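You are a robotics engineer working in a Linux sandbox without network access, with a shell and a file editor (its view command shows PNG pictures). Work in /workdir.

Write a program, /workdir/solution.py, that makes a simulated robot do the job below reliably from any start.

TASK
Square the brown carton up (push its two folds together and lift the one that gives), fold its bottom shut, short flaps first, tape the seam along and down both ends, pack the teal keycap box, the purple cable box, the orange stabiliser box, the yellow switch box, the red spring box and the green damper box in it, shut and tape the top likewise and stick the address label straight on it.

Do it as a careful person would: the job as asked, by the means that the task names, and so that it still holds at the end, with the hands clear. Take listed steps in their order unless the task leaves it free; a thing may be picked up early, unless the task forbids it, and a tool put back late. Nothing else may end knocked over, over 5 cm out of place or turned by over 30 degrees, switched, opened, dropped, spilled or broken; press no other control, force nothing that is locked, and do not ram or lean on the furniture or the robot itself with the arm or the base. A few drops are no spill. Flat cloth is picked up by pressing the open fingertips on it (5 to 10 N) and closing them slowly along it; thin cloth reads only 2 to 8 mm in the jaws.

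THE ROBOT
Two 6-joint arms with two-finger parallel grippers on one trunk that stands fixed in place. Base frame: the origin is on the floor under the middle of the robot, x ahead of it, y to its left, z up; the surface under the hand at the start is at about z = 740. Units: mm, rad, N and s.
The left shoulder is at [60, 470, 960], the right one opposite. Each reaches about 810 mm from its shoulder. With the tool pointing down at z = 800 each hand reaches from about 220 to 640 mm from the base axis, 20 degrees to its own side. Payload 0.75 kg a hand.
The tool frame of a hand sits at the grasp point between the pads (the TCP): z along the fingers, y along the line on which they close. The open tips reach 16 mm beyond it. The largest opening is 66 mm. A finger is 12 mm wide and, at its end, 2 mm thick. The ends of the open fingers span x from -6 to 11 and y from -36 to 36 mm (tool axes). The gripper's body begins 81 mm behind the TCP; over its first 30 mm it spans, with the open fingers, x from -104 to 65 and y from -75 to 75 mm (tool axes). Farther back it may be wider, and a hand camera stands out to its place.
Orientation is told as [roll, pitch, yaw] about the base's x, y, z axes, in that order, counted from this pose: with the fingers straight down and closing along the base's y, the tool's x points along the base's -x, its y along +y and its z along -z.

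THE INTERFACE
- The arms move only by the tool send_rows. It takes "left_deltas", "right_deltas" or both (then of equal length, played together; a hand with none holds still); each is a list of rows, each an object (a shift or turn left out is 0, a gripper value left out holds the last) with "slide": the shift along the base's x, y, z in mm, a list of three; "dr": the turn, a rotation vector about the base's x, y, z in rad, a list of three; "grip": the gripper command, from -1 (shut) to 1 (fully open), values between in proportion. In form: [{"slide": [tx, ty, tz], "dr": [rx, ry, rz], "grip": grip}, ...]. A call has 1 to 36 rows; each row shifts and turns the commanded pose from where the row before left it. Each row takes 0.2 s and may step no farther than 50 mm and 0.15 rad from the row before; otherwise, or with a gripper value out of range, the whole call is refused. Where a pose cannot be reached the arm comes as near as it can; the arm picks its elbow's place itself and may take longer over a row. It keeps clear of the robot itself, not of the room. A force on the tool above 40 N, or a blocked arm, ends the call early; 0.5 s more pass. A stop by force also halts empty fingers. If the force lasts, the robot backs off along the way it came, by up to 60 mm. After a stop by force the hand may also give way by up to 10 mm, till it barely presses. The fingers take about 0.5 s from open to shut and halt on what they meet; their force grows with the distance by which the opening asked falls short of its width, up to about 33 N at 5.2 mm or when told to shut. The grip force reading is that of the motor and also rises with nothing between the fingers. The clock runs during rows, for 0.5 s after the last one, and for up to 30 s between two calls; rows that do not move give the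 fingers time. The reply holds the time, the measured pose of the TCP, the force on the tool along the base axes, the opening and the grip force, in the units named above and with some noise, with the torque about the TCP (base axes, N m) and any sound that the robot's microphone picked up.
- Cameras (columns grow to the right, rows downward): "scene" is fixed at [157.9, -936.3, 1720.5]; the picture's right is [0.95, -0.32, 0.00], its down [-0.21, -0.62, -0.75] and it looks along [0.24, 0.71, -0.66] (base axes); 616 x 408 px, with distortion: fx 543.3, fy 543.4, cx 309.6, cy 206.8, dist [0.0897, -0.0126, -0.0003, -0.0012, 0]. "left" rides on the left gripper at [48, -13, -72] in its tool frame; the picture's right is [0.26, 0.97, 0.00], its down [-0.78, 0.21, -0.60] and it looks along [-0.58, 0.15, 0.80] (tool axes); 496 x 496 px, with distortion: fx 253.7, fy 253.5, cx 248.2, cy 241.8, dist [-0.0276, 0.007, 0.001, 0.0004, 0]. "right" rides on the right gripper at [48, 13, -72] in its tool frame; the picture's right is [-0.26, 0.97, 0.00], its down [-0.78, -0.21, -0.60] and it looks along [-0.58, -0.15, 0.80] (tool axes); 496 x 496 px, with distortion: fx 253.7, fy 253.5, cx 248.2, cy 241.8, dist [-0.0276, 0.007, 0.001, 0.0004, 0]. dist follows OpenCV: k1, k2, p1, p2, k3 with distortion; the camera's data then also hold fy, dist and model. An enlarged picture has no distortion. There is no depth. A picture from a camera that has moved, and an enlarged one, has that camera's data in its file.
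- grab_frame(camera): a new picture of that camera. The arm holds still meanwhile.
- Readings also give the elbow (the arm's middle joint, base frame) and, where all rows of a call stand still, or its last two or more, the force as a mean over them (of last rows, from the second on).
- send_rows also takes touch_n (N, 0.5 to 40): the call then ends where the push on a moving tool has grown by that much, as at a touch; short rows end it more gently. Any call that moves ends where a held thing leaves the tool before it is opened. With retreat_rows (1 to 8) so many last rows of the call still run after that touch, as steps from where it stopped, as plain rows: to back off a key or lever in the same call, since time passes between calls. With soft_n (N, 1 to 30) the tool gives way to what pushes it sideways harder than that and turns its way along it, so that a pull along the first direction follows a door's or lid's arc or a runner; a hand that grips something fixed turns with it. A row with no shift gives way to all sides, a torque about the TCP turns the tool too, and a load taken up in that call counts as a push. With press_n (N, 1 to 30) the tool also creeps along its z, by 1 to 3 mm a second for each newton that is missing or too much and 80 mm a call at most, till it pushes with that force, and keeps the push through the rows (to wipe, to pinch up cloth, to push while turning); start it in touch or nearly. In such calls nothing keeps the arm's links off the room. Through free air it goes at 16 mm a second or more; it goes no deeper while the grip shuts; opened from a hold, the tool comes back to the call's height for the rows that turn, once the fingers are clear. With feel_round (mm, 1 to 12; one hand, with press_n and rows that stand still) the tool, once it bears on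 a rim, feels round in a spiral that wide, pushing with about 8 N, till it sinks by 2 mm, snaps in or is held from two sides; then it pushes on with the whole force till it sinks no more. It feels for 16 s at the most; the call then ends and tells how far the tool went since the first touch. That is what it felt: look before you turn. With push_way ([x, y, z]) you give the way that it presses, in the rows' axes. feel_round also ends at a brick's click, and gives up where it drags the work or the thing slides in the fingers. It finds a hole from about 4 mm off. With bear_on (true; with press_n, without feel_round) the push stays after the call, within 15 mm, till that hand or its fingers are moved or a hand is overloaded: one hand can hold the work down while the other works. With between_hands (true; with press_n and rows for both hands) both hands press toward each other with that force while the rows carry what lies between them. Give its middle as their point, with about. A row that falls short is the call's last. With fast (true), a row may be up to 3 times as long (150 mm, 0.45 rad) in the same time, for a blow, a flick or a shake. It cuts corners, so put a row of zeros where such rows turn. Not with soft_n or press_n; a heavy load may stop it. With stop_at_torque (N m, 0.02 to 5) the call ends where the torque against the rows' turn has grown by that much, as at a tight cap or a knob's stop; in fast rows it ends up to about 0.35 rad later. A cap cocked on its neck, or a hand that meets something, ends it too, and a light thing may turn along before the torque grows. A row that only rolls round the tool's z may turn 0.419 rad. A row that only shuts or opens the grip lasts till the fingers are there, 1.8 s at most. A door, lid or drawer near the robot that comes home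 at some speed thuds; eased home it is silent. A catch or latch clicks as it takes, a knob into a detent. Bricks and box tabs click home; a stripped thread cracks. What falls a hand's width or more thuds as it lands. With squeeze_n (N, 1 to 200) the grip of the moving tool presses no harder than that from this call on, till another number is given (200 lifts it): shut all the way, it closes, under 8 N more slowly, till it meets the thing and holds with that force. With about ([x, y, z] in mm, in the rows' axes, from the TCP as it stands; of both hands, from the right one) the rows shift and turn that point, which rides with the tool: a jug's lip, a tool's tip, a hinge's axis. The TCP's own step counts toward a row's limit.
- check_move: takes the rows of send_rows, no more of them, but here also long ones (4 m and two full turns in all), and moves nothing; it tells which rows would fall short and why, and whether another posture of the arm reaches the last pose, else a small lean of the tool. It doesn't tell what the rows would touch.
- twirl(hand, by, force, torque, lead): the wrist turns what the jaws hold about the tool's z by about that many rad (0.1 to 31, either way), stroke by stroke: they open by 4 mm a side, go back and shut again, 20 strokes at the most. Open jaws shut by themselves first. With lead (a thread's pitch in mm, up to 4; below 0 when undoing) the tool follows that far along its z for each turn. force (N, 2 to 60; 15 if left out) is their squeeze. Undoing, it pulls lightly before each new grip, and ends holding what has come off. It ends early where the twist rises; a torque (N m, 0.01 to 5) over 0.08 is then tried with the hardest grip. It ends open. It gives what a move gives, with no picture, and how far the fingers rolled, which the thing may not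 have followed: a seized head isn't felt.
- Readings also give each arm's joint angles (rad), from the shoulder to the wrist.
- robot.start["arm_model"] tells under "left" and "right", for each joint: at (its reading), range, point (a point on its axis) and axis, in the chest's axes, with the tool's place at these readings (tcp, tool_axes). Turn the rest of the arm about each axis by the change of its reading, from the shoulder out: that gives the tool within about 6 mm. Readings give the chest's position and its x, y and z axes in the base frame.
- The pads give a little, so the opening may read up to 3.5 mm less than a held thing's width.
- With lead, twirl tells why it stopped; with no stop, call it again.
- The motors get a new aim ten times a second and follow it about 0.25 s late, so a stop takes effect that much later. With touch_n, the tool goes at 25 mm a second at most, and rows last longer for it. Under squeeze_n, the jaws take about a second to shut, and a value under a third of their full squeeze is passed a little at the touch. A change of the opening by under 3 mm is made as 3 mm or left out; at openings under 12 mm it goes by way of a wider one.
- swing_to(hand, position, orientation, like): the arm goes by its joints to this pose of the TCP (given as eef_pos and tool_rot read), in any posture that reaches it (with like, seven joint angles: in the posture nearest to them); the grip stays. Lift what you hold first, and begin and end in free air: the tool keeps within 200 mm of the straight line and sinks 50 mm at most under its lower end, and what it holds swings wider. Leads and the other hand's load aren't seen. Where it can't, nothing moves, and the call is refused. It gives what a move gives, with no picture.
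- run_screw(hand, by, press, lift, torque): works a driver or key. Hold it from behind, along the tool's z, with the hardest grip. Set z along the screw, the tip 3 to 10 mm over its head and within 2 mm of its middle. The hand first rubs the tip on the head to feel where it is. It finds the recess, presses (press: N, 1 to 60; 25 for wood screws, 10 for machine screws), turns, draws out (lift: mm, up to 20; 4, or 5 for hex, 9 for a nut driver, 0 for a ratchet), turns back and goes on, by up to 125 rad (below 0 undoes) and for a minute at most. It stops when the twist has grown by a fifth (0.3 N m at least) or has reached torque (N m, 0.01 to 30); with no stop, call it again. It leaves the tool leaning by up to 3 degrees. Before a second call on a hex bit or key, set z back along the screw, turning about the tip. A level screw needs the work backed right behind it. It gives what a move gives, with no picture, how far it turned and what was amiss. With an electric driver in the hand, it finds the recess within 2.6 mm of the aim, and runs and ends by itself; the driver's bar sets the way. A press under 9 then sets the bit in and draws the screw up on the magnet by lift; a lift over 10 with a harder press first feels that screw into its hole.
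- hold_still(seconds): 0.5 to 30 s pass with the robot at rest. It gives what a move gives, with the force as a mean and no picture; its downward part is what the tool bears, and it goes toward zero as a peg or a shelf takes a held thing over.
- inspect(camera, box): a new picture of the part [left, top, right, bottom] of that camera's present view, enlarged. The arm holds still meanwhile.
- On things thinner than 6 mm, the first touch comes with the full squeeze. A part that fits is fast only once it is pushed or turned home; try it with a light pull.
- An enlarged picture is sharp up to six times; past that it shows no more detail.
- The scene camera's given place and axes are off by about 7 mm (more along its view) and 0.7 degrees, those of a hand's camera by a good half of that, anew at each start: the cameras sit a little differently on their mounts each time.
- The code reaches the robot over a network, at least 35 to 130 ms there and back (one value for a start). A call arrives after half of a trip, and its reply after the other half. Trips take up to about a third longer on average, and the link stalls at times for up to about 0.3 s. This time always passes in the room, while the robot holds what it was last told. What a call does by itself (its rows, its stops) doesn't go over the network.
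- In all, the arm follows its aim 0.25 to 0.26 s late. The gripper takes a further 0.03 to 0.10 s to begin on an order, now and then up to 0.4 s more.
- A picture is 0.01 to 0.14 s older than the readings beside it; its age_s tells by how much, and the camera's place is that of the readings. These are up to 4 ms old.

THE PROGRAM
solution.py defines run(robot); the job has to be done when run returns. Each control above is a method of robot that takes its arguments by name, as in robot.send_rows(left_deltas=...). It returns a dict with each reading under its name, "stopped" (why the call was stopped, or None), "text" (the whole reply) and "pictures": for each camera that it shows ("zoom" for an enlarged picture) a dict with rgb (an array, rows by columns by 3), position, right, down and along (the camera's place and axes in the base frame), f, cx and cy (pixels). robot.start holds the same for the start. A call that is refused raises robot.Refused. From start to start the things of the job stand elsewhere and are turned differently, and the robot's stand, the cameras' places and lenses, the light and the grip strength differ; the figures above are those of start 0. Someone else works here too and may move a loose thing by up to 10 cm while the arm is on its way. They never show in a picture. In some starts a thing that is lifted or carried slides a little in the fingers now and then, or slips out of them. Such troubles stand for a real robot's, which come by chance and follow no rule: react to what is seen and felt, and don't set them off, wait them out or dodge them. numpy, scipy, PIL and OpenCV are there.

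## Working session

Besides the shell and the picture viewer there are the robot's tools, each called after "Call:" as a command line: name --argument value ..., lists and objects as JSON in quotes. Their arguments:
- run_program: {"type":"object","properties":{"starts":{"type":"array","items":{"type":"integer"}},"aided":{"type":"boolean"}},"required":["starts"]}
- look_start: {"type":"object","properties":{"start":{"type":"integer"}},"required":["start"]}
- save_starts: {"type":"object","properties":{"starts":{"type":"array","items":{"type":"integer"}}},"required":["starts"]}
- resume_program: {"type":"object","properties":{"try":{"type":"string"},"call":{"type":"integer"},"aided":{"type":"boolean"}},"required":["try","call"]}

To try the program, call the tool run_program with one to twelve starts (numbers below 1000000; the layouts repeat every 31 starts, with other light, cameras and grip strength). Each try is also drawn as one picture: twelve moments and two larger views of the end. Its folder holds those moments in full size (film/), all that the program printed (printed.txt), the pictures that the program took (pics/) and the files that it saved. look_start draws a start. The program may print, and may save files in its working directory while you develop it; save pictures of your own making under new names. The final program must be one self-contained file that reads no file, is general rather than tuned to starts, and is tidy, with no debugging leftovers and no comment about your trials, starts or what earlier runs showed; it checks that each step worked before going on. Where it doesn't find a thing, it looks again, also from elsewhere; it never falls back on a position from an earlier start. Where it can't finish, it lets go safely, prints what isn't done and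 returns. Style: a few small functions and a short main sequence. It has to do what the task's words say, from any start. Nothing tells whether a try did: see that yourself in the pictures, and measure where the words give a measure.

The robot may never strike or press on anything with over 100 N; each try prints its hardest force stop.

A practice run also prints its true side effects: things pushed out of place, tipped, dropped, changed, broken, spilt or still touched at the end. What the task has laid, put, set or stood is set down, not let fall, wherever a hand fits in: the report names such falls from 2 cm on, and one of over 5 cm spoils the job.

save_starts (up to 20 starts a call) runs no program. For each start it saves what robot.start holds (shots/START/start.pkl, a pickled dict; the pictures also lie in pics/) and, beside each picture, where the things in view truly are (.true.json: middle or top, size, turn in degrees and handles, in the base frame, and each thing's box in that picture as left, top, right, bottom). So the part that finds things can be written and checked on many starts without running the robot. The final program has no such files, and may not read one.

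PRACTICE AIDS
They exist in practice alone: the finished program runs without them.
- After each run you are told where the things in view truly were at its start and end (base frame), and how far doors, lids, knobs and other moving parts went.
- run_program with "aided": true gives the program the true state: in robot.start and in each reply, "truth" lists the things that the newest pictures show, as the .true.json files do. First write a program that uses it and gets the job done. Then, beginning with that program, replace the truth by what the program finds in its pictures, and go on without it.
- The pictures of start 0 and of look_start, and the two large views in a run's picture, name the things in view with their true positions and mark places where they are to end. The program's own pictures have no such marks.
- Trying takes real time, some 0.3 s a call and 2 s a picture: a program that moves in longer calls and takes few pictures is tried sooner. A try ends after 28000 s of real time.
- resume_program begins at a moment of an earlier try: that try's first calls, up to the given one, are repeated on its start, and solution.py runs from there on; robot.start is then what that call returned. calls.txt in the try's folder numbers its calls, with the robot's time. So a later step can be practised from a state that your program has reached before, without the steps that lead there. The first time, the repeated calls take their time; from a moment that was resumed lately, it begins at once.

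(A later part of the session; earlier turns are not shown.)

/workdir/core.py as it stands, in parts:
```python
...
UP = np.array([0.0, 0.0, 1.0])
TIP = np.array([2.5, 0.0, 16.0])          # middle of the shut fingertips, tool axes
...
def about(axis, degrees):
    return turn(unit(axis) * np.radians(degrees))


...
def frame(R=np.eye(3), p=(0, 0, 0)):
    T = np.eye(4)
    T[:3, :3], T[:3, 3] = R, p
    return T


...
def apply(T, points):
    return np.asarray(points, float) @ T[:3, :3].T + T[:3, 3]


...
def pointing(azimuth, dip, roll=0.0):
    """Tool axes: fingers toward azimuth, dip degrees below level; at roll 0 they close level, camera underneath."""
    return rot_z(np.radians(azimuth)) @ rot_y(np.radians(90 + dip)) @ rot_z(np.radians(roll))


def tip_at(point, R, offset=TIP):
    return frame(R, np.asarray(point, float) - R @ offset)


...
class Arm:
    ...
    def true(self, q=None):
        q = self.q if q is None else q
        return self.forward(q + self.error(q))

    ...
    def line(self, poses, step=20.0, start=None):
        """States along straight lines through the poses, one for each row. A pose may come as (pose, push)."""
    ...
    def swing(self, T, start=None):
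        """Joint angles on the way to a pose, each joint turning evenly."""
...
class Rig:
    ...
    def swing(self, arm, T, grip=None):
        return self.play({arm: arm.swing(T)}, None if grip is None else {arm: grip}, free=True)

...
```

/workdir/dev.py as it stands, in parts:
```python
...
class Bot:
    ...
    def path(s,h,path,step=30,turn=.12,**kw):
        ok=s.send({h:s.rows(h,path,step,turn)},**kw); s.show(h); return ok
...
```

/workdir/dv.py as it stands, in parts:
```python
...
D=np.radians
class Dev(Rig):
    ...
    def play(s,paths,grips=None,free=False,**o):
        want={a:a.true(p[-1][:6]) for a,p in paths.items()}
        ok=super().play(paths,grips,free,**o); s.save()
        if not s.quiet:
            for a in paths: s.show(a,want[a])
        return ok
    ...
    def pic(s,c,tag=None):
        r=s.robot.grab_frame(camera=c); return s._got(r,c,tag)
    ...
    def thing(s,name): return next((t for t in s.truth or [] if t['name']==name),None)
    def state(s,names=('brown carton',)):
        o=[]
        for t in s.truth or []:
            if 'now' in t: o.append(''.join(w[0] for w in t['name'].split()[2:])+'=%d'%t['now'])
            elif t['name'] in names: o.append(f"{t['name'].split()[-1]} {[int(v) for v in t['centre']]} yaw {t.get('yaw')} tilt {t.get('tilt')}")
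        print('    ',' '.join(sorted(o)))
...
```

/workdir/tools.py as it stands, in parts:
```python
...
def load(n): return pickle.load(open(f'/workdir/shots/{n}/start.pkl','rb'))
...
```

```bash
cd /workdir; cat dv.py; echo ------; cat solution.py; echo ------; cat dry.py; echo -----; cat mm.py; echo ----; cat tools.py; ls runs; ls start0 start0/pics
```

```text
"""development helpers: logging, resuming, pictures"""
import pickle, glob, copy, os
from core import *
from dev import project, rays, onplane
np.set_printoptions(precision=2,suppress=True,linewidth=200)
D=np.radians
class Dev(Rig):
    quiet=False
    def __init__(s,robot,src=None):
        s.log={}
        if src:
            s.robot=robot
            log=pickle.load(open(glob.glob('/workdir/runs/'+src+'*')[0]+'/log.pkl','rb')); now=robot.start.get('time')
            t=max(k for k in log if k<=now+.01) if now is not None else max(log)
            s.left,s.right,s.mem=pickle.loads(log[t]); s.arms=(s.left,s.right); s.log={k:v for k,v in log.items() if k<=t}; print('resumed at',t,now); s.reply=robot.start
            for a in s.arms:
                if not hasattr(a,'push'): a.push=np.zeros(3); a.sent=a.goal.copy(); a.point=TIP
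        else:
            super().__init__(robot); s.mem={'scene':{k:v for k,v in robot.start['pictures']['scene'].items() if k!='rgb'}}
        s.truth=robot.start.get('truth')
    def save(s):
        s.log[s.reply['time']]=pickle.dumps((s.left,s.right,s.mem)); pickle.dump(s.log,open('log.pkl','wb'))
    def send(s,rows,**o):
        ok=super().send(rows,**o)
        for l in s.reply['text'].split('\n'):
            if l and not l.startswith(('left_','right_','time','chest','left joints','right joints','stops so')): print('   >>',l[:110])
        s.save(); return ok
    def play(s,paths,grips=None,free=False,**o):
        want={a:a.true(p[-1][:6]) for a,p in paths.items()}
        ok=super().play(paths,grips,free,**o); s.save()
        if not s.quiet:
            for a in paths: s.show(a,want[a])
        return ok
    def show(s,a,W=None):
        T=a.true(); W=a.true(a.goal) if W is None else W
        print(f"t{s.reply['time']} {a.side[0]} tip",apply(T,TIP).round(0),'err',(apply(T,TIP)-apply(W,TIP)).round(0),'F',a.force.round(0),'gap',a.gap)
    def pic(s,c,tag=None):
        r=s.robot.grab_frame(camera=c); return s._got(r,c,tag)
    def _got(s,r,c,tag):
        p=r['pictures'][c]; s.truth=r.get('truth')
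        if tag: pickle.dump(dict(pic=p,q={a.side:a.q for a in s.arms},truth=s.truth),open(tag+'.pkl','wb'))
        return p
    def zoom(s,c,box,tag=None): return s._got(s.robot.inspect(camera=c,box=[int(b) for b in box]),'zoom',tag)
    def around(s,X,r,tag=None):
        p=s.mem['scene']; u=project(p,X); k=r*p['f']/((np.array(X)-p['position'])@p['along'])
        return s.zoom('scene',[max(0,u[0]-1.5*k),max(0,u[1]-k),min(615,u[0]+1.5*k),min(407,u[1]+k)],tag)
    def thing(s,name): return next((t for t in s.truth or [] if t['name']==name),None)
    def state(s,names=('brown carton',)):
        o=[]
        for t in s.truth or []:
            if 'now' in t: o.append(''.join(w[0] for w in t['name'].split()[2:])+'=%d'%t['now'])
            elif t['name'] in names: o.append(f"{t['name'].split()[-1]} {[int(v) for v in t['centre']]} yaw {t.get('yaw')} tilt {t.get('tilt')}")
        print('    ',' '.join(sorted(o)))
    def wait(s,t): s.robot.hold_still(seconds=t)
------
import sys; sys.path.insert(0,'/workdir')
from dv import *
def run(robot):
    b=Dev(robot,'011'); L,R=b.arms; b.quiet=True
    for dl,rl,dr,rr in ((55,90,60,90),(55,90,60,0),(70,90,75,90),(75,0,55,0),(65,0,55,0),(80,0,80,0),(60,90,80,0),(85,90,55,90)):
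        b.pic('scene'); c=b.thing('brown carton'); C=frame(about(UP,c['yaw']+90),[*c['centre'][:2],0])
        Q=C[:3,:3]; RL,RR=Q@pointing(-90,dl,-rl),Q@pointing(90,dr,rr); Y=Q[:,1]
        P=lambda y,z: apply(C,[0,y,z])
        zl=740+(6 if rl==0 else 2)*np.cos(D(dl)); zr=742+(6 if rr==0 else 2)*np.cos(D(dr))
        b.play({L:L.swing(tip_at(P(130,790),RL)),R:R.swing(tip_at(P(-290,790),RR))},free=True)
        b.play({L:L.line([(tip_at(P(130,zl),RL),[0,0,-3])],10),R:R.line([tip_at(P(-290,zr),RR)],10)})
        b.play({L:L.line([(tip_at(P(118,zl),RL),-8*Y-3*UP)],4),R:R.line([(tip_at(P(-278,zr),RR),8*Y)],4)})
        b.show(L); b.show(R); o=[]
        for f in (8,13,18,23,28,33):
            b.play({L:L.line([(tip_at(P(118,zl),RL),-f*Y-3*UP)],4),R:R.line([(tip_at(P(-278,zr+28),RR),f*Y)],4)})
            b.pic('scene'); w=(b.thing('brown carton left wall') or b.thing('brown carton right wall'))['now']; o.append((int(L.force@Y),int(-R.force@Y),int(apply(R.true(),TIP)[2]),w))
            if w>4: break
        print((dl,rl,dr,rr),o)
        b.play({L:L.line([tip_at(P(120,zl),RL),tip_at(P(130,zl),RL),tip_at(P(130,800),RL)],10),R:R.line([tip_at(P(-282,zr),RR),tip_at(P(-295,zr),RR),tip_at(P(-295,800),RR)],10)},free=True)
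        b.pic('scene'); b.state()
------
"""kinematic dry run of solution.py: python3 dry.py [start]"""
import sys,os,runpy,json
sys.path.insert(0,'/workdir')
from dv import *
import tools
class Fake:
    class Refused(Exception): pass
    def __init__(s,n):
        s.start=tools.load(n); s.start['truth']=list(tools.truth(n).values()); s.t=0; s.rig=None; s.gap={'left':66,'right':66}
    def reply(s):
        r=dict(s.start); r['time']=s.t; r['text']=''
        for a in s.rig.arms:
            T=a.forward(a.goal); r[a.side+'_eef_pos']=T[:3,3]; r[a.side+'_tool_rot']=Rotation.from_matrix(T[:3,:3]@np.diag([-1,1,-1])).as_euler('xyz')
            r[a.side+'_joint angles']=np.insert(a.goal,2,0); r[a.side+'_finger_gap']=s.gap[a.side]
        r['pictures']=dict(s.start['pictures'],zoom=s.start['pictures']['scene']); return r
    def send_rows(s,**k):
        for h in s.gap:
            for row in k.get(h+'_deltas',[]):
                if 'grip' in row: s.gap[h]=33*(row['grip']+1)
        s.t=round(s.t+.5+.2*len(k.get('left_deltas') or k.get('right_deltas')),1); return s.reply()
    def grab_frame(s,**k): return s.reply()
    inspect=hold_still=grab_frame
f=Fake(int(sys.argv[1]) if len(sys.argv)>1 else 0)
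init=Dev.__init__
def patched(s,robot,src=None):
    if src: robot.start['time']=float(os.environ.get('T',1e9))
    init(s,robot,src); f.rig=s; s.quiet=not os.environ.get('V'); s.state=lambda *a:None
    if src: f.t=max(s.log)
Dev.__init__=patched
os.chdir('/workdir/tmp'); runpy.run_path('/workdir/solution.py')['run'](f); print('dry ok',f.t)
-----
import sys,glob
from tools import *
run=sorted(glob.glob('/workdir/runs/*'))[-1] if len(sys.argv)<2 or sys.argv[1]=='-' else glob.glob('/workdir/runs/'+sys.argv[1]+'*')[0]
f=[x for x in sorted(glob.glob(run+'/pics/*.png')) if '/000_' not in x]
if len(sys.argv)>2: f=eval('f['+sys.argv[2]+']') if ':' in sys.argv[2] else [f[int(i)] for i in sys.argv[2].split(',')]
cols=int(sys.argv[3]) if len(sys.argv)>3 else 3
print(run,[x.split('/')[-1][:-4] for x in f])
montage(f,cols,'/workdir/tmp/m.png',float(sys.argv[4]) if len(sys.argv)>4 else 0.8)
----
import pickle, json, numpy as np, cv2
from PIL import Image
def load(n): return pickle.load(open(f'/workdir/shots/{n}/start.pkl','rb'))
def truth(n):
    d={}
    for c in ('scene','left','right'):
        for t in json.load(open(f'/workdir/shots/{n}/pics/000_{c}.true.json'))['things']:
            d.setdefault(t['name'],t)
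    return d
def montage(ims,cols,path,scale=1.0):
    ims=[np.asarray(Image.open(i).convert('RGB')) if isinstance(i,str) else i for i in ims]
    h=max(i.shape[0] for i in ims); w=max(i.shape[1] for i in ims)
    rows=(len(ims)+cols-1)//cols
    M=np.zeros((rows*h,cols*w,3),np.uint8)
    for k,i in enumerate(ims): M[k//cols*h:k//cols*h+i.shape[0],k%cols*w:k%cols*w+i.shape[1]]=i
    if scale!=1: M=cv2.resize(M,None,fx=scale,fy=scale,interpolation=cv2.INTER_AREA if scale<1 else cv2.INTER_CUBIC)
    Image.fromarray(M).save(path)
003_start0
004_start0
005_start0
006_start0
007_start0
008_start0
009_start0
010_start0
011_start0
012_start0
013_start0
start0:
pics

start0/pics:
000_left.json
000_left.png
000_right.json
000_right.png
000_scene.json
000_scene.png
```

View /workdir/start0/pics/000_scene.png

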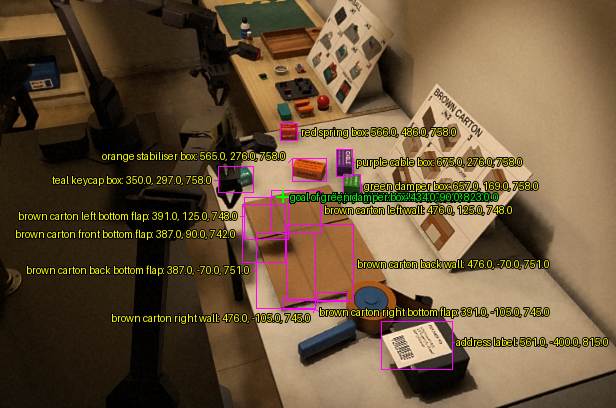

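```bash
cd /workdir; python3 -c "
import json
d=json.load(open('shots/0/pics/000_scene.true.json'))
for k,v in d.items():
    if k!='things': print(k,v)
for t in d['things']: print(t)
"; cat dev.py | head -60; ls runs/003_start0 runs/003_start0/pics runs/004_start0/pics; ls pics tmp
```

```text
time_s 0.0
{'name': 'brown carton', 'centre': [476.0, 90.0, 742.0], 'size': [230.0, 96.0, 4.0], 'yaw': -90.0, 'tilt': 0, 'foot_top_z': [740.0, 743.0]}
{'name': 'teal keycap box', 'centre': [350.0, 297.0, 758.0], 'size': [90.0, 45.0, 36.0], 'yaw': -171.0, 'tilt': 0, 'foot_top_z': [740.0, 776.0], 'box': [218, 166, 253, 192]}
{'name': 'brown carton inside', 'top': [434.0, 90.0, 823.0], 'size': [218.0, 148.0], 'yaw': -90.0}
{'name': 'purple cable box', 'centre': [675.0, 276.0, 758.0], 'size': [90.0, 45.0, 36.0], 'yaw': -111.0, 'tilt': 0, 'foot_top_z': [740.0, 776.0], 'box': [336, 149, 352, 176]}
{'name': 'orange stabiliser box', 'centre': [565.0, 276.0, 758.0], 'size': [90.0, 45.0, 36.0], 'yaw': -35.0, 'tilt': 0, 'foot_top_z': [740.0, 776.0], 'box': [292, 158, 326, 181]}
{'name': 'yellow switch box', 'centre': [327.0, 436.0, 758.0], 'size': [55.0, 45.0, 36.0], 'yaw': 48.0, 'tilt': 0, 'foot_top_z': [740.0, 776.0]}
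{'name': 'red spring box', 'centre': [566.0, 486.0, 758.0], 'size': [55.0, 45.0, 36.0], 'yaw': 163.0, 'tilt': 0, 'foot_top_z': [740.0, 776.0], 'box': [280, 123, 297, 140]}
{'name': 'green damper box', 'centre': [657.0, 169.0, 758.0], 'size': [55.0, 45.0, 36.0], 'yaw': -115.0, 'tilt': 0, 'foot_top_z': [740.0, 776.0], 'box': [343, 174, 360, 196]}
{'name': 'address label', 'centre': [561.0, -400.0, 815.0], 'size': [76.0, 114.0, 0.0], 'yaw': -90.0, 'tilt': 0, 'foot_top_z': [814.0, 816.0], 'box': [381, 321, 452, 369]}
{'name': 'brown carton back bottom flap', 'centre': [387.0, -70.0, 751.0], 'handles': [[355.0, -107.0, 751.0]], 'moves': 'turns', 'axis': [0.0, -1.0, 0.0], 'pivot': [428.0, -70.0, 751.0], 'now': 0.0, 'shut_open': [90.0, 0.0], 'box': [256, 233, 315, 308]}
{'name': 'brown carton front bottom flap', 'centre': [387.0, 90.0, 742.0], 'handles': [[355.0, 127.0, 742.0]], 'moves': 'turns', 'axis': [0.0, 1.0, 0.0], 'pivot': [428.0, 90.0, 742.0], 'now': 0.0, 'shut_open': [90.0, 0.0], 'box': [242, 204, 285, 262]}
{'name': 'brown carton left bottom flap', 'centre': [391.0, 125.0, 748.0], 'handles': [[359.0, 99.0, 749.0]], 'moves': 'turns', 'axis': [0.0, -1.0, 0.03], 'pivot': [432.0, 125.0, 748.0], 'now': 0.0, 'shut_open': [90.0, 0.0], 'box': [244, 197, 288, 239]}
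{'name': 'brown carton right bottom flap', 'centre': [391.0, -105.0, 745.0], 'handles': [[359.0, -79.0, 744.0]], 'moves': 'turns', 'axis': [0.0, 1.0, -0.03], 'pivot': [432.0, -105.0, 745.0], 'now': -0.0, 'shut_open': [90.0, 0.0], 'box': [283, 299, 315, 309]}
{'name': 'brown carton back wall', 'centre': [476.0, -70.0, 751.0], 'moves': 'turns', 'axis': [-1.0, 0.0, 0.0], 'pivot': [476.0, -185.0, 749.0], 'now': 178.0, 'shut_open': [90.0, 0.0], 'box': [286, 224, 353, 300]}
{'name': 'brown carton left wall', 'centre': [476.0, 125.0, 748.0], 'moves': 'turns', 'axis': [-1.0, 0.0, 0.0], 'pivot': [476.0, 45.0, 749.0], 'now': 2.0, 'shut_open': [90.0, 0.0], 'box': [271, 190, 320, 233]}
{'name': 'brown carton right wall', 'centre': [476.0, -105.0, 745.0], 'moves': 'turns', 'axis': [-1.0, 0.0, 0.0], 'pivot': [476.0, -25.0, 743.0], 'now': 2.0, 'shut_open': [90.0, 0.0], 'box': [317, 292, 347, 301]}
import numpy as np, cv2, pickle, time
from scipy.spatial.transform import Rotation as Rot
np.set_printoptions(precision=2,suppress=True,linewidth=200)
R0=np.diag([-1.,1,-1])
def rpy(r,p,y): return Rot.from_euler('xyz',[r,p,y]).as_matrix()@R0
def rv(v): return Rot.from_rotvec(v).as_matrix()
def logR(R): return Rot.from_matrix(R).as_rotvec()
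def unit(v): v=np.asarray(v,float); return v/np.linalg.norm(v)
def axes(z,y):
    z=unit(z); y=np.asarray(y,float); y=unit(y-z*(y@z)); return np.column_stack([np.cross(y,z),y,z])
D=np.radians
class Bot:
    def __init__(s,robot,src=None):
        s.r=robot; s.last=robot.start; s.cmd={}; s.n=0
        s.log={}
        if src:
            import glob
            log=pickle.load(open(glob.glob('/workdir/runs/'+src+'*')[0]+'/log.pkl','rb')); t=max(k for k in log if k<=robot.start.get('time',1e9)+.01)
            s.cmd,s.last=log[t]; s.cmd=dict(s.cmd); s.log={k:v for k,v in log.items() if k<=t}; print('resumed at',t)
        else:
            for h in ('left','right'): s.cmd[h]=s.pose(h)
    def save(s):
        s.log[s.last['time']]=(dict(s.cmd),{k:v for k,v in s.last.items() if k not in('pictures','truth')}); pickle.dump(s.log,open('log.pkl','wb'))
    def pose(s,h): return np.array(s.last[h+'_eef_pos']), rpy(*s.last[h+'_tool_rot'])
    def force(s,h): return np.array(s.last[h+'_contact_force'])
    def rows(s,h,path,step,turn,n=None):
        p,R=s.cmd[h]; out=[]
        for w in path:
            q,Q=np.array(w[0],float),w[1]
            if Q is None: Q=R
            d=q-p; a=logR(Q@R.T)
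            k=n or max(1,int(np.ceil(max(np.linalg.norm(d)/step,np.linalg.norm(a)/turn))))
            for i in range(k):
                row={'slide':list(d/k),'dr':list(a/k)}
                if len(w)>2 and w[2] is not None: row['grip']=w[2]
                out.append(row)
            p,R=q,Q
        return out
    def send(s,rows,**kw):
        n=max(len(v) for v in rows.values())
        rows={h:v+[{}]*(n-len(v)) for h,v in rows.items()}
        for i in range(0,n,36):
            s.last=s.r.send_rows(**{h+'_deltas':v[i:i+36] for h,v in rows.items()},**kw)
            if s.last['stopped']:
                print('STOP',s.last['stopped'][:70])
                for h in rows: s.cmd[h]=s.pose(h)
                s.save(); return False
            for h,v in rows.items():
                p,R=s.cmd[h]
                for row in v[i:i+36]:
                    p=p+np.array(row.get('slide',[0,0,0])); R=rv(row.get('dr',[0,0,0]))@R
                s.cmd[h]=(p,R)
                if h+' hand out of reach' in s.last['text']: s.cmd[h]=s.pose(h)
            s.save()
        return True
    def go(s,h,p,R=None,g=None,step=30,turn=.12,**kw):
        ok=s.send({h:s.rows(h,[(p,R,g)],step,turn)},**kw); s.show(h); return ok
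    def path(s,h,path,step=30,turn=.12,**kw):
        ok=s.send({h:s.rows(h,path,step,turn)},**kw); s.show(h); return ok
    def both(s,L,Rr,step=30,turn=.12,**kw):
runs/003_start0:
calls.txt
film
film.png
pics
printed.txt
solution.py

runs/003_start0/pics:
000_left.json
000_left.png
000_right.json
000_right.png
000_scene.json
000_scene.png
001_zoom.json
001_zoom.png
002_zoom.json
002_zoom.png
003_zoom.json
003_zoom.png

runs/004_start0/pics:
000_left.json
000_left.png
000_right.json
000_right.png
000_scene.json
000_scene.png
002_right.json
002_right.png
003_zoom.json
003_zoom.png
004_zoom.json
004_zoom.png
005_zoom.json
005_zoom.png
006_zoom.json
006_zoom.png
008_right.json
008_right.png
010_scene.json
010_scene.png
012_right.json
012_right.png
014_right.json
014_right.png
017_right.json
017_right.png
018_zoom.json
018_zoom.png
019_zoom.json
019_zoom.png
pics:

tmp:
camerr.py
k.py
log.pkl
m.png
m0.png
m2.png
stiff.py
```

View /workdir/runs/003_start0/pics/001_zoom.png

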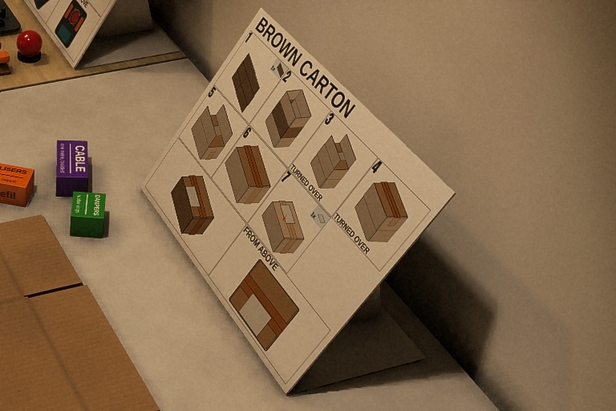

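View /workdir/runs/003_start0/pics/002_zoom.png

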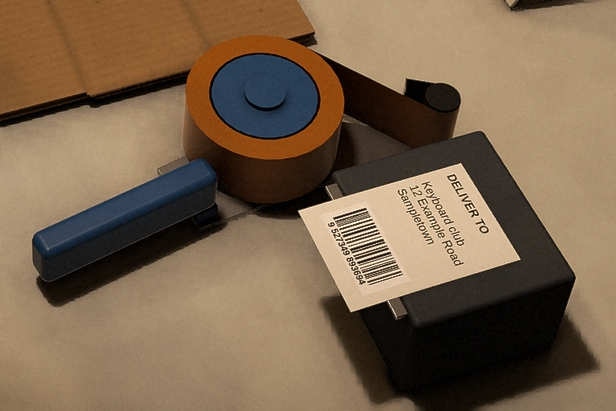

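View /workdir/runs/003_start0/pics/003_zoom.png

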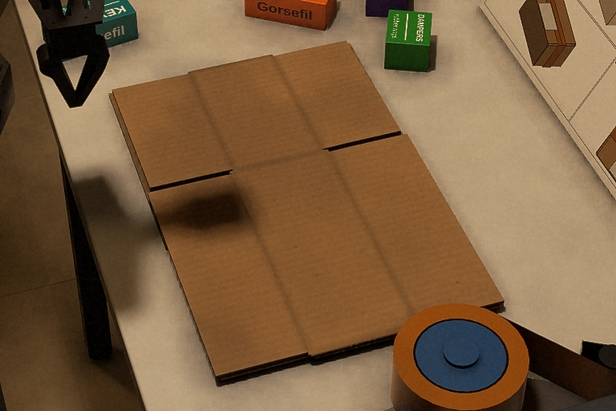

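```bash
cd /workdir; python3 mm.py 004 0:14 4 0.75; sed -n 60,120p dev.py
```

```text
/workdir/runs/004_start0 ['002_right', '003_zoom', '004_zoom', '005_zoom', '006_zoom', '008_right', '010_scene', '012_right', '014_right', '017_right', '018_zoom', '019_zoom']
    def both(s,L,Rr,step=30,turn=.12,**kw):
        rows={'left':[],'right':[]}; keep=dict(s.cmd)
        for a,b in zip(L,Rr):
            n=max(len(s.rows('left',[a],step,turn)),len(s.rows('right',[b],step,turn)))
            for h,w in (('left',a),('right',b)):
                rows[h]+=s.rows(h,[w],step,turn,n); s.cmd[h]=(np.array(w[0],float),w[1] if w[1] is not None else s.cmd[h][1])
        s.cmd=keep
        ok=s.send(rows,**kw); s.show('left'); s.show('right'); return ok
    def grip(s,h,g,**kw):
        ok=s.send({h:[{'grip':g}]},**kw); print(h,'gap',s.last[h+'_finger_gap'],s.last[h+'_gripper_force']); return ok
    def show(s,h):
        p,R=s.pose(h); c,C=s.cmd[h]
        print(f"t{s.last['time']} {h[0]} p",p,'err',p-c,np.degrees(logR(R@C.T)).round(1),'F',s.force(h),'gap',s.last[h+'_finger_gap'],'q',np.array(s.last[h+'_joint angles'])[[0,1,3,4,5,6]])
        for l in s.last['text'].split('\n'):
            if not l.startswith(('left_','right_','time','chest','left joints','right joints','stopped')): print('   >>',l)
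    def pic(s,c,tag=None):
        r=s.r.grab_frame(camera=c); p=r['pictures'][c]; s.truth=r.get('truth')
        if tag: pickle.dump(dict(pic=p,last=s.last,truth=s.truth),open(tag+'.pkl','wb'))
        return p
    def zoom(s,c,box,tag=None):
        r=s.r.inspect(camera=c,box=[int(b) for b in box]); p=r['pictures']['zoom']; s.truth=r.get('truth')
        if tag: pickle.dump(dict(pic=p,last=s.last,truth=s.truth),open(tag+'.pkl','wb'))
        return p
    def state(s,names=('brown carton',)):
        o=[]
        for t in s.truth or []:
            if 'now' in t: o.append(''.join(w[0] for w in t['name'].split()[2:])+'=%d'%t['now'])
            elif t['name'] in names: o.append(f"{t['name']} {t.get('centre')} yaw {t.get('yaw')} tilt {t.get('tilt')}")
        print('    ',' '.join(sorted(o)))
def project(p,X):
    X=np.asarray(X,float); C=np.array([p['right'],p['down'],p['along']])
    x=(X-p['position'])@C.T; u=x[...,:2]/x[...,2:]
    if 'dist' in p:
        k1,k2,p1,p2,k3=p['dist']; r2=(u**2).sum(-1); a,b=u[...,0],u[...,1]; d=1+k1*r2+k2*r2**2
        u=np.stack([a*d+2*p1*a*b+p2*(r2+2*a*a),b*d+p1*(r2+2*b*b)+2*p2*a*b],-1)
    return u*[p['f'],p.get('fy',p['f'])]+[p['cx'],p['cy']]
def rays(p,uv):
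    uv=np.asarray(uv,float).reshape(-1,1,2); K=np.array([[p['f'],0,p['cx']],[0,p.get('fy',p['f']),p['cy']],[0,0,1]])
    u=cv2.undistortPoints(uv,K,np.array(p.get('dist',np.zeros(5)))).reshape(-1,2)
    return np.c_[u,np.ones(len(u))]@np.array([p['right'],p['down'],p['along']])
def onplane(p,uv,z):
    d=rays(p,uv); return p['position']+d*((z-p['position'][2])/d[:,2:])
def tool(az,el,roll=0):
    """fingers point toward azimuth az (deg), el deg below level; roll 0: closing line level, hand camera underneath"""
    a,e=D(az),D(el); z=np.array([np.cos(a)*np.cos(e),np.sin(a)*np.cos(e),-np.sin(e)]); y=np.array([-np.sin(a),np.cos(a),0])
    return axes(z,y)@rv([0,0,D(roll)])
def around(b,X,r,tag=None,c='scene'):
    p=b.r.start['pictures']['scene'] if 'scene' in b.r.start.get('pictures',{}) else None
    if p is None:
        if not hasattr(b,'sc'): b.sc=b.pic('scene')
        p=b.sc
    u=project(p,X); k=r*p['f']/((np.array(X)-p['position'])@p['along'])
    return b.zoom('scene',[max(0,u[0]-1.5*k),max(0,u[1]-k),min(615,u[0]+1.5*k),min(407,u[1]+k)],tag)
Bot.around=around
```

View /workdir/tmp/m.png

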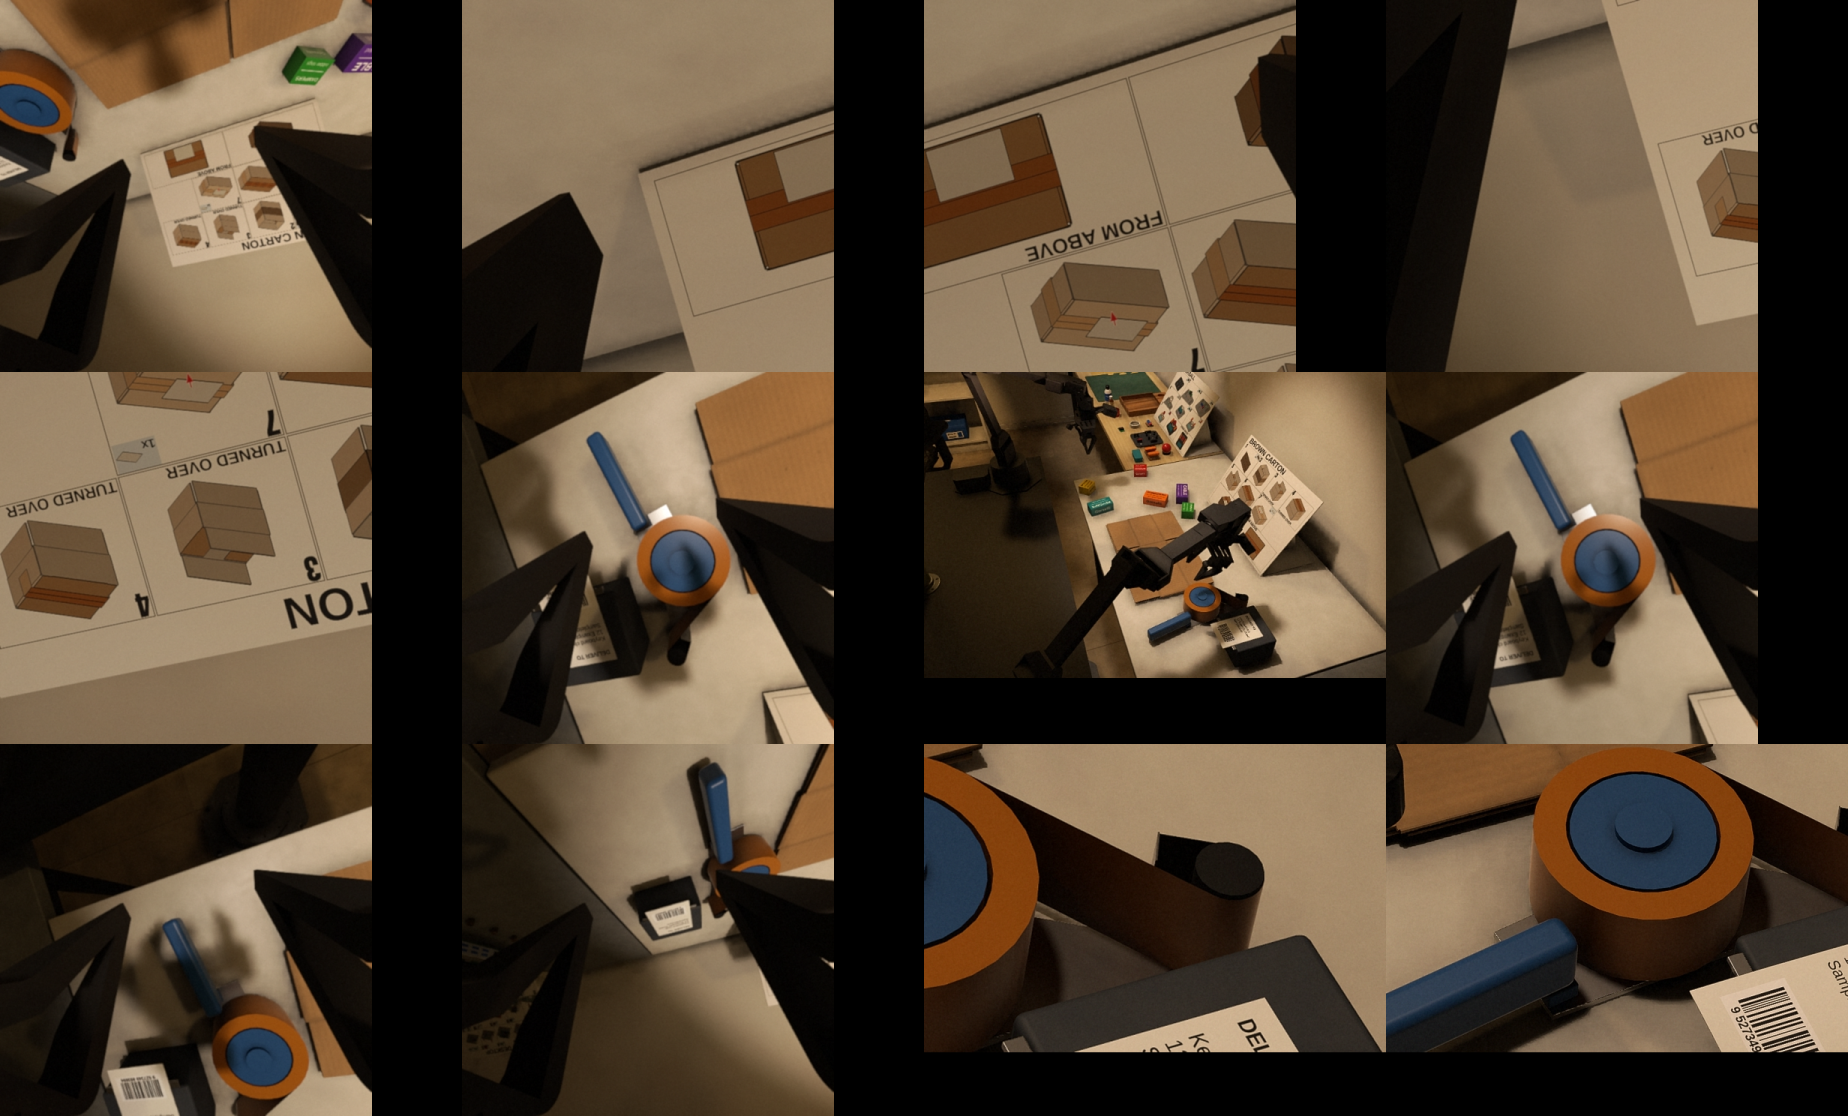

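```bash
cd /workdir; cat > solution.py <<'E'
import sys; sys.path.insert(0,'/workdir')
from dv import *
def run(robot):
    b=Dev(robot,'011'); L,R=b.arms
    b.pic('scene'); c=b.thing('brown carton'); C=frame(about(UP,c['yaw']+90),[*c['centre'][:2],0])
    Q=C[:3,:3]; Y=Q[:,1]
    P=lambda y,z,x=0: apply(C,[x,y,z])
    RL=lambda d: Q@pointing(-90,d); RR=lambda d: Q@pointing(90,d)
    zl,zr=742.5,745.5
    b.play({L:L.swing(tip_at(P(130,790),RL(65))),R:R.swing(tip_at(P(-290,790),RR(55)))},free=True)
    b.play({L:L.line([(tip_at(P(130,zl),RL(65)),[0,0,-3])],10),R:R.line([tip_at(P(-290,zr),RR(55))],10)})
    b.play({L:L.line([(tip_at(P(118,zl),RL(65)),-8*Y-3*UP)],4),R:R.line([(tip_at(P(-278,zr),RR(55)),8*Y)],4)})
    b.play({L:L.line([(tip_at(P(118,zl),RL(65)),-12*Y-3*UP)],4),R:R.line([(tip_at(P(-276,zr+28),RR(55)),12*Y)],4)})
    b.pic('scene'); b.state()
    def arc(t): return P(-115-160*np.cos(D(t))-3,743+160*np.sin(D(t))-min(t/4,15))
    for t,dl,dr in ((25,60,50),(45,50,45),(70,42,35),(90,40,30)):
        b.play({L:L.line([(tip_at(P(118,zl+3),RL(dl)),-3*Y-1*UP)],8),R:R.line([(tip_at(arc(t),RR(dr)),3*Y)],8)})
        b.pic('scene'); b.state()
    b.play({L:L.line([(tip_at(P(118,zl+3),RL(40)),-1*Y)],8),R:R.line([tip_at(arc(t),RR(35)) for t in (75,60,45)],8)})
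    b.pic('scene'); b.state()
E
T=9.2 python3 dry.py
```

```text
resumed at 9.2 9.2
dry ok 28.3
```

Call:
resume_program --try "011_start0" --call 4 --aided true

```text
start 0: the program ran to its end; ended at 29 s after 16 calls; force stops 1, the hardest at 40 N; side effects: post carton left is still touched; picture: runs/014_start0/film.png
truly, at the start (base frame, mm): brown carton middle [476.0, 90.0, 742.0], turned -90.0 degrees; teal keycap box middle [350.0, 297.0, 758.0], turned -171.0 degrees; brown carton inside top [434.0, 90.0, 823.0], turned -90.0 degrees; purple cable box middle [675.0, 276.0, 758.0], turned -111.0 degrees; orange stabiliser box middle [565.0, 276.0, 758.0], turned -35.0 degrees; yellow switch box middle [327.0, 436.0, 758.0], turned 48.0 degrees; red spring box middle [566.0, 486.0, 758.0], turned 163.0 degrees; green damper box middle [657.0, 169.0, 758.0], turned -115.0 degrees; address label middle [561.0, -400.0, 815.0], turned -90.0 degrees; brown carton back bottom flap middle [387.0, -70.0, 751.0], turned to 0.0 degrees (shut 90.0, open 0.0); brown carton front bottom flap middle [387.0, 90.0, 742.0], turned to 0.0 degrees (shut 90.0, open 0.0); brown carton left bottom flap middle [391.0, 125.0, 748.0], turned to 0.0 degrees (shut 90.0, open 0.0); brown carton right bottom flap middle [391.0, -105.0, 745.0], turned to -0.0 degrees (shut 90.0, open 0.0); brown carton back wall middle [476.0, -70.0, 751.0], turned to 178.0 degrees (shut 90.0, open 0.0); brown carton left wall middle [476.0, 125.0, 748.0], turned to 2.0 degrees (shut 90.0, open 0.0); brown carton right wall middle [476.0, -105.0, 745.0], turned to 2.0 degrees (shut 90.0, open 0.0)
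truly, at the end (base frame, mm): brown carton middle [446.0, 145.0, 742.0], turned -92.0 degrees; teal keycap box middle [350.0, 297.0, 758.0], turned -171.0 degrees; brown carton inside top [404.0, 147.0, 823.0], turned -92.0 degrees; purple cable box middle [675.0, 276.0, 758.0], turned -111.0 degrees; orange stabiliser box middle [567.0, 285.0, 758.0], turned -28.0 degrees; yellow switch box middle [327.0, 436.0, 758.0], turned 48.0 degrees; red spring box middle [566.0, 486.0, 758.0], turned 163.0 degrees; green damper box middle [657.0, 169.0, 758.0], turned -115.0 degrees; address label middle [561.0, -400.0, 815.0], turned -90.0 degrees; brown carton left wall middle [447.0, 180.0, 748.0], turned to 2.0 degrees (shut 90.0, open 0.0); brown carton left bottom flap middle [362.0, 184.0, 748.0], turned to 0.2 degrees (shut 90.0, open 0.0); brown carton left top flap middle [532.0, 176.0, 748.0], turned to 0.0 degrees (shut 90.0, open 0.0); brown carton front bottom flap middle [357.0, 149.0, 742.0], turned to 0.0 degrees (shut 90.0, open 0.0); brown carton front top flap middle [534.0, 141.0, 742.0], turned to 0.3 degrees (shut 90.0, open 0.0); brown carton right wall middle [437.0, -50.0, 745.0], turned to 2.0 degrees (shut 90.0, open 0.0); brown carton right bottom flap middle [352.0, -46.0, 744.0], turned to -0.1 degrees (shut 90.0, open 0.0)
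truly, parts that move: brown carton back bottom flap turns from 90 (shut) to 0 (open) degrees: 0 at the start, 0 to 0 on the way, 0 at the end; brown carton front bottom flap turns from 90 (shut) to 0 (open) degrees: 0 at the start, -0.1 to 0.1 on the way, 0 at the end; brown carton left bottom flap turns from 90 (shut) to 0 (open) degrees: 0 at the start, 0 to 0.2 on the way, 0.2 at the end; brown carton right bottom flap turns from 90 (shut) to 0 (open) degrees: -0 at the start, -0.1 to 0.1 on the way, -0.1 at the end; brown carton back wall turns from 90 (shut) to 0 (open) degrees: 178 at the start, 177.9 to 178 on the way, 178 at the end; brown carton left wall turns from 90 (shut) to 0 (open) degrees: 2 at the start, 2 to 2.1 on the way, 2 at the end; brown carton right wall turns from 90 (shut) to 0 (open) degrees: 2 at the start, 2 to 2 on the way, 2 at the end; brown carton left top flap turns from 90 (shut) to 0 (open) degrees: 0 at the start, 0 to 0.1 on the way, 0 at the end
resumed at 9.2 9.2
t12.3 l tip [428. 216. 786.] err [-4. -1. -4.] F [-4.  1.  1.] gap 0.0
t12.3 r tip [ 410. -200.  789.] err [ 0.  3. -1.] F [1. 1. 3.] gap 0.0
t13.9 l tip [432. 218. 742.] err [-0.  1. -1.] F [-4.  2.  3.] gap 0.0
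t13.9 r tip [ 409. -205.  746.] err [-1. -2.  1.] F [-3. -2.  6.] gap 0.0
t15.1 l tip [427. 201. 742.] err [-4. -4. -0.] F [-6.  8.  7.] gap 0.0
t15.1 r tip [ 408. -190.  746.] err [-2.  0.  0.] F [ -6. -10.   8.] gap 0.0
t17.3 l tip [430. 200. 744.] err [-1. -5.  2.] F [0. 9. 4.] gap 0.0
t17.3 r tip [ 408. -187.  775.] err [-2.  2.  1.] F [ -1. -12.  -6.] gap 0.0
     bw=178 carton [426, 88, 749] yaw -94.0 tilt 4 ftf=0 lbf=0 ltf=0 lw=2 rbf=0
t19.0 l tip [432. 204. 747.] err [ 1. -1.  1.] F [1. 1. 3.] gap 0.0
t19.0 r tip [ 412. -175.  807.] err [1. 1. 3.] F [ 6.  1. -5.] gap 0.0
     bw=177 carton [427, 97, 759] yaw -94.0 tilt 9 ftf=0 lbf=0 ltf=0 lw=2 rbf=0
t21.1 l tip [436. 206. 751.] err [5. 1. 5.] F [1. 5. 8.] gap 0.0
t21.1 r tip [ 418. -151.  846.] err [ 5. -7.  1.] F [ -1. -10.  -3.] gap 0.0
     bw=178 carton [432, 115, 771] yaw -94.0 tilt 15 fbf=0 ftf=0 lbf=0 ltf=0 lw=2 rbf=0
t23.6 l tip [448. 216. 759.] err [17. 11. 13.] F [ 2. 17. 17.] gap 0.0
t23.6 r tip [ 439. -113.  873.] err [ 23. -28.  -6.] F [ -8. -33.  10.] gap 0.0
     btf=0 bw=178 carton [443, 146, 778] yaw -93.0 tilt 19 fbf=0 ftf=0 lbf=0 ltf=0 lw=2
   >> stopped in row 3 (right hand): the force on the tool passed its limit at 40 N (the readings are from after the
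t24.9 l tip [449. 218. 761.] err [18. 13. 15.] F [-0.  1. -1.] gap 0.0
t24.9 r tip [ 447. -111.  872.] err [ 28. -80. -16.] F [ 4.  3. -2.] gap 0.0
     bw=178 carton [446, 145, 742] yaw -92.0 tilt 0 fbf=0 ftf=0 lbf=0 ltf=0 lw=2 rw=2
t29.2 l tip [433. 201. 749.] err [ 2. -4.  4.] F [-1.  1. 11.] gap 0.0
t29.2 r tip [ 411. -144.  846.] err [-2. -0.  2.] F [1. 1. 2.] gap 0.0
     carton [446, 145, 742] yaw -92.0 tilt 0 fbf=0 ftf=0 lbf=0 ltf=0 lw=2 rbf=0
```

```bash
cd /workdir; cat $(ls -d runs/* | tail -1)/printed.txt; python3 mm.py - 1:13 3 0.8
```

```text
resumed at 9.2 9.2
t12.3 l tip [428. 216. 786.] err [-4. -1. -4.] F [-4.  1.  1.] gap 0.0
t12.3 r tip [ 410. -200.  789.] err [ 0.  3. -1.] F [1. 1. 3.] gap 0.0
t13.9 l tip [432. 218. 742.] err [-0.  1. -1.] F [-4.  2.  3.] gap 0.0
t13.9 r tip [ 409. -205.  746.] err [-1. -2.  1.] F [-3. -2.  6.] gap 0.0
t15.1 l tip [427. 201. 742.] err [-4. -4. -0.] F [-6.  8.  7.] gap 0.0
t15.1 r tip [ 408. -190.  746.] err [-2.  0.  0.] F [ -6. -10.   8.] gap 0.0
t17.3 l tip [430. 200. 744.] err [-1. -5.  2.] F [0. 9. 4.] gap 0.0
t17.3 r tip [ 408. -187.  775.] err [-2.  2.  1.] F [ -1. -12.  -6.] gap 0.0
     bw=178 carton [426, 88, 749] yaw -94.0 tilt 4 ftf=0 lbf=0 ltf=0 lw=2 rbf=0
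t19.0 l tip [432. 204. 747.] err [ 1. -1.  1.] F [1. 1. 3.] gap 0.0
t19.0 r tip [ 412. -175.  807.] err [1. 1. 3.] F [ 6.  1. -5.] gap 0.0
     bw=177 carton [427, 97, 759] yaw -94.0 tilt 9 ftf=0 lbf=0 ltf=0 lw=2 rbf=0
t21.1 l tip [436. 206. 751.] err [5. 1. 5.] F [1. 5. 8.] gap 0.0
t21.1 r tip [ 418. -151.  846.] err [ 5. -7.  1.] F [ -1. -10.  -3.] gap 0.0
     bw=178 carton [432, 115, 771] yaw -94.0 tilt 15 fbf=0 ftf=0 lbf=0 ltf=0 lw=2 rbf=0
t23.6 l tip [448. 216. 759.] err [17. 11. 13.] F [ 2. 17. 17.] gap 0.0
t23.6 r tip [ 439. -113.  873.] err [ 23. -28.  -6.] F [ -8. -33.  10.] gap 0.0
     btf=0 bw=178 carton [443, 146, 778] yaw -93.0 tilt 19 fbf=0 ftf=0 lbf=0 ltf=0 lw=2
   >> stopped in row 3 (right hand): the force on the tool passed its limit at 40 N (the readings are from after the
t24.9 l tip [449. 218. 761.] err [18. 13. 15.] F [-0.  1. -1.] gap 0.0
t24.9 r tip [ 447. -111.  872.] err [ 28. -80. -16.] F [ 4.  3. -2.] gap 0.0
     bw=178 carton [446, 145, 742] yaw -92.0 tilt 0 fbf=0 ftf=0 lbf=0 ltf=0 lw=2 rw=2
t29.2 l tip [433. 201. 749.] err [ 2. -4.  4.] F [-1.  1. 11.] gap 0.0
t29.2 r tip [ 411. -144.  846.] err [-2. -0.  2.] F [1. 1. 2.] gap 0.0
     carton [446, 145, 742] yaw -92.0 tilt 0 fbf=0 ftf=0 lbf=0 ltf=0 lw=2 rbf=0
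/workdir/runs/014_start0 ['012_scene', '014_scene', '016_scene', '018_scene', '020_scene', '022_scene']
```

View /workdir/tmp/m.png

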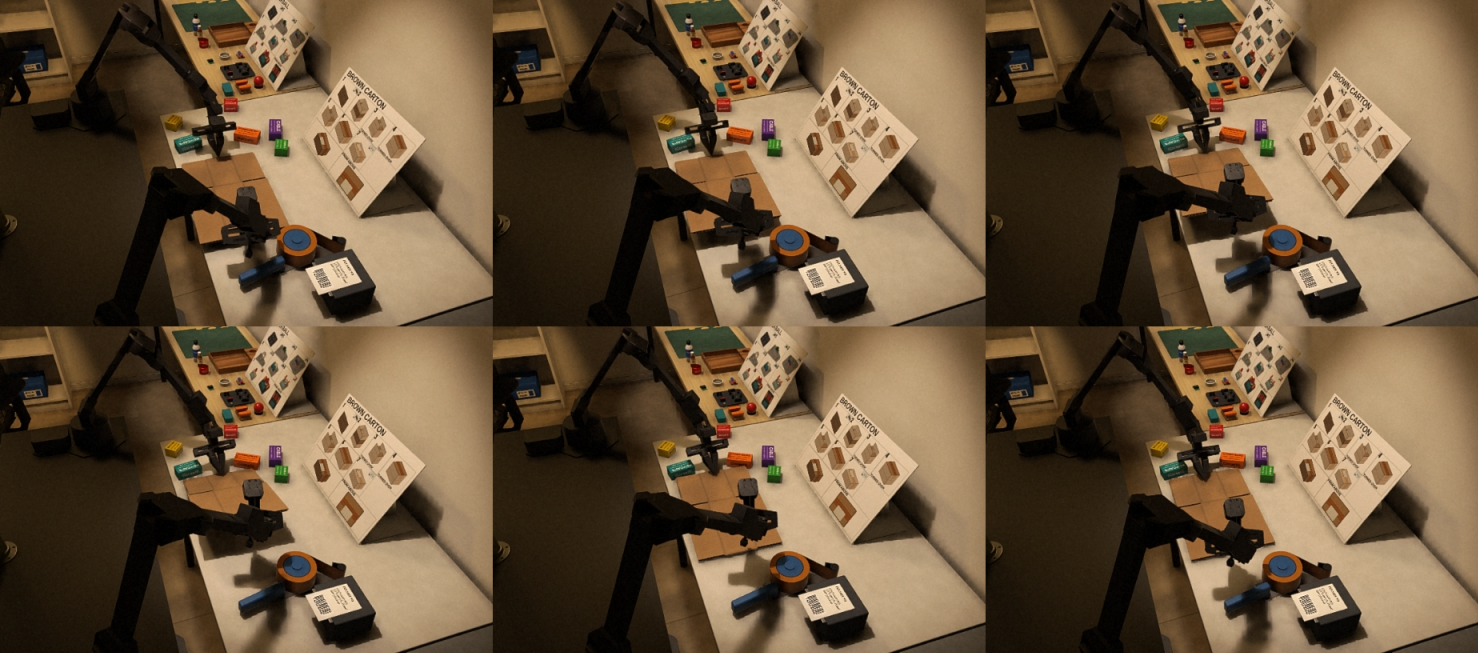

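```bash
cd /workdir; cat > solution.py <<'E'
import sys; sys.path.insert(0,'/workdir')
from dv import *
def run(robot):
    b=Dev(robot,'011'); L,R=b.arms
    b.pic('scene'); c=b.thing('brown carton'); C=frame(about(UP,c['yaw']+90),[*c['centre'][:2],0])
    Q=C[:3,:3]; Y=Q[:,1]
    P=lambda y,z,x=0: apply(C,[x,y,z])
    RL=lambda d: Q@pointing(-90,d,-90); RR=lambda d: Q@pointing(90,d)
    zl,zr=741,745
    dist=lambda: print('   dist',np.linalg.norm(apply(L.true(),TIP)-apply(R.true(),TIP)).round(1))
    b.play({L:L.swing(tip_at(P(130,790),RL(55))),R:R.swing(tip_at(P(-290,790),RR(55)))},free=True)
    b.play({L:L.line([(tip_at(P(130,zl),RL(55)),[0,0,-6])],10),R:R.line([tip_at(P(-290,zr),RR(55))],10)})
    b.play({L:L.line([(tip_at(P(117,zl),RL(55)),-8*Y-6*UP)],4),R:R.line([(tip_at(P(-279,zr),RR(55)),8*Y)],4)}); dist()
    for f in (8,13,18,23,28):
        b.play({L:L.line([(tip_at(P(117,zl),RL(55)),-f*Y-(6+f/8)*UP)],4),R:R.line([(tip_at(P(-277,zr+30),RR(55)),f*Y)],4)}); dist()
        b.pic('scene'); b.state()
        if (b.thing('brown carton left wall') or b.thing('brown carton right wall'))['now']>4: break
    def arc(t): return P(-115-160*np.cos(D(t))-3,743+160*np.sin(D(t))-min(t/4,15))
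    for t,dl,dr in ((25,55,50),(45,50,45),(70,45,35),(90,43,30)):
        b.play({L:L.line([(tip_at(P(117,zl),RL(dl)),-3*Y-3*UP)],8),R:R.line([(tip_at(arc(t),RR(dr)),3*Y)],8)}); dist()
        b.pic('scene'); b.state()
    b.play({L:L.line([(tip_at(P(117,zl),RL(43)),-1*Y)],8),R:R.line([tip_at(arc(t),RR(35)) for t in (75,60,45)],8)})
    b.pic('scene'); b.state()
E
T=9.2 python3 dry.py
```

```text
resumed at 9.2 9.2
   dist 396.0
   dist 395.5
   dist 395.5
   dist 395.5
   dist 395.5
   dist 395.5
   dist 385.3
   dist 363.3
   dist 320.6
   dist 277.2
dry ok 31.7
```

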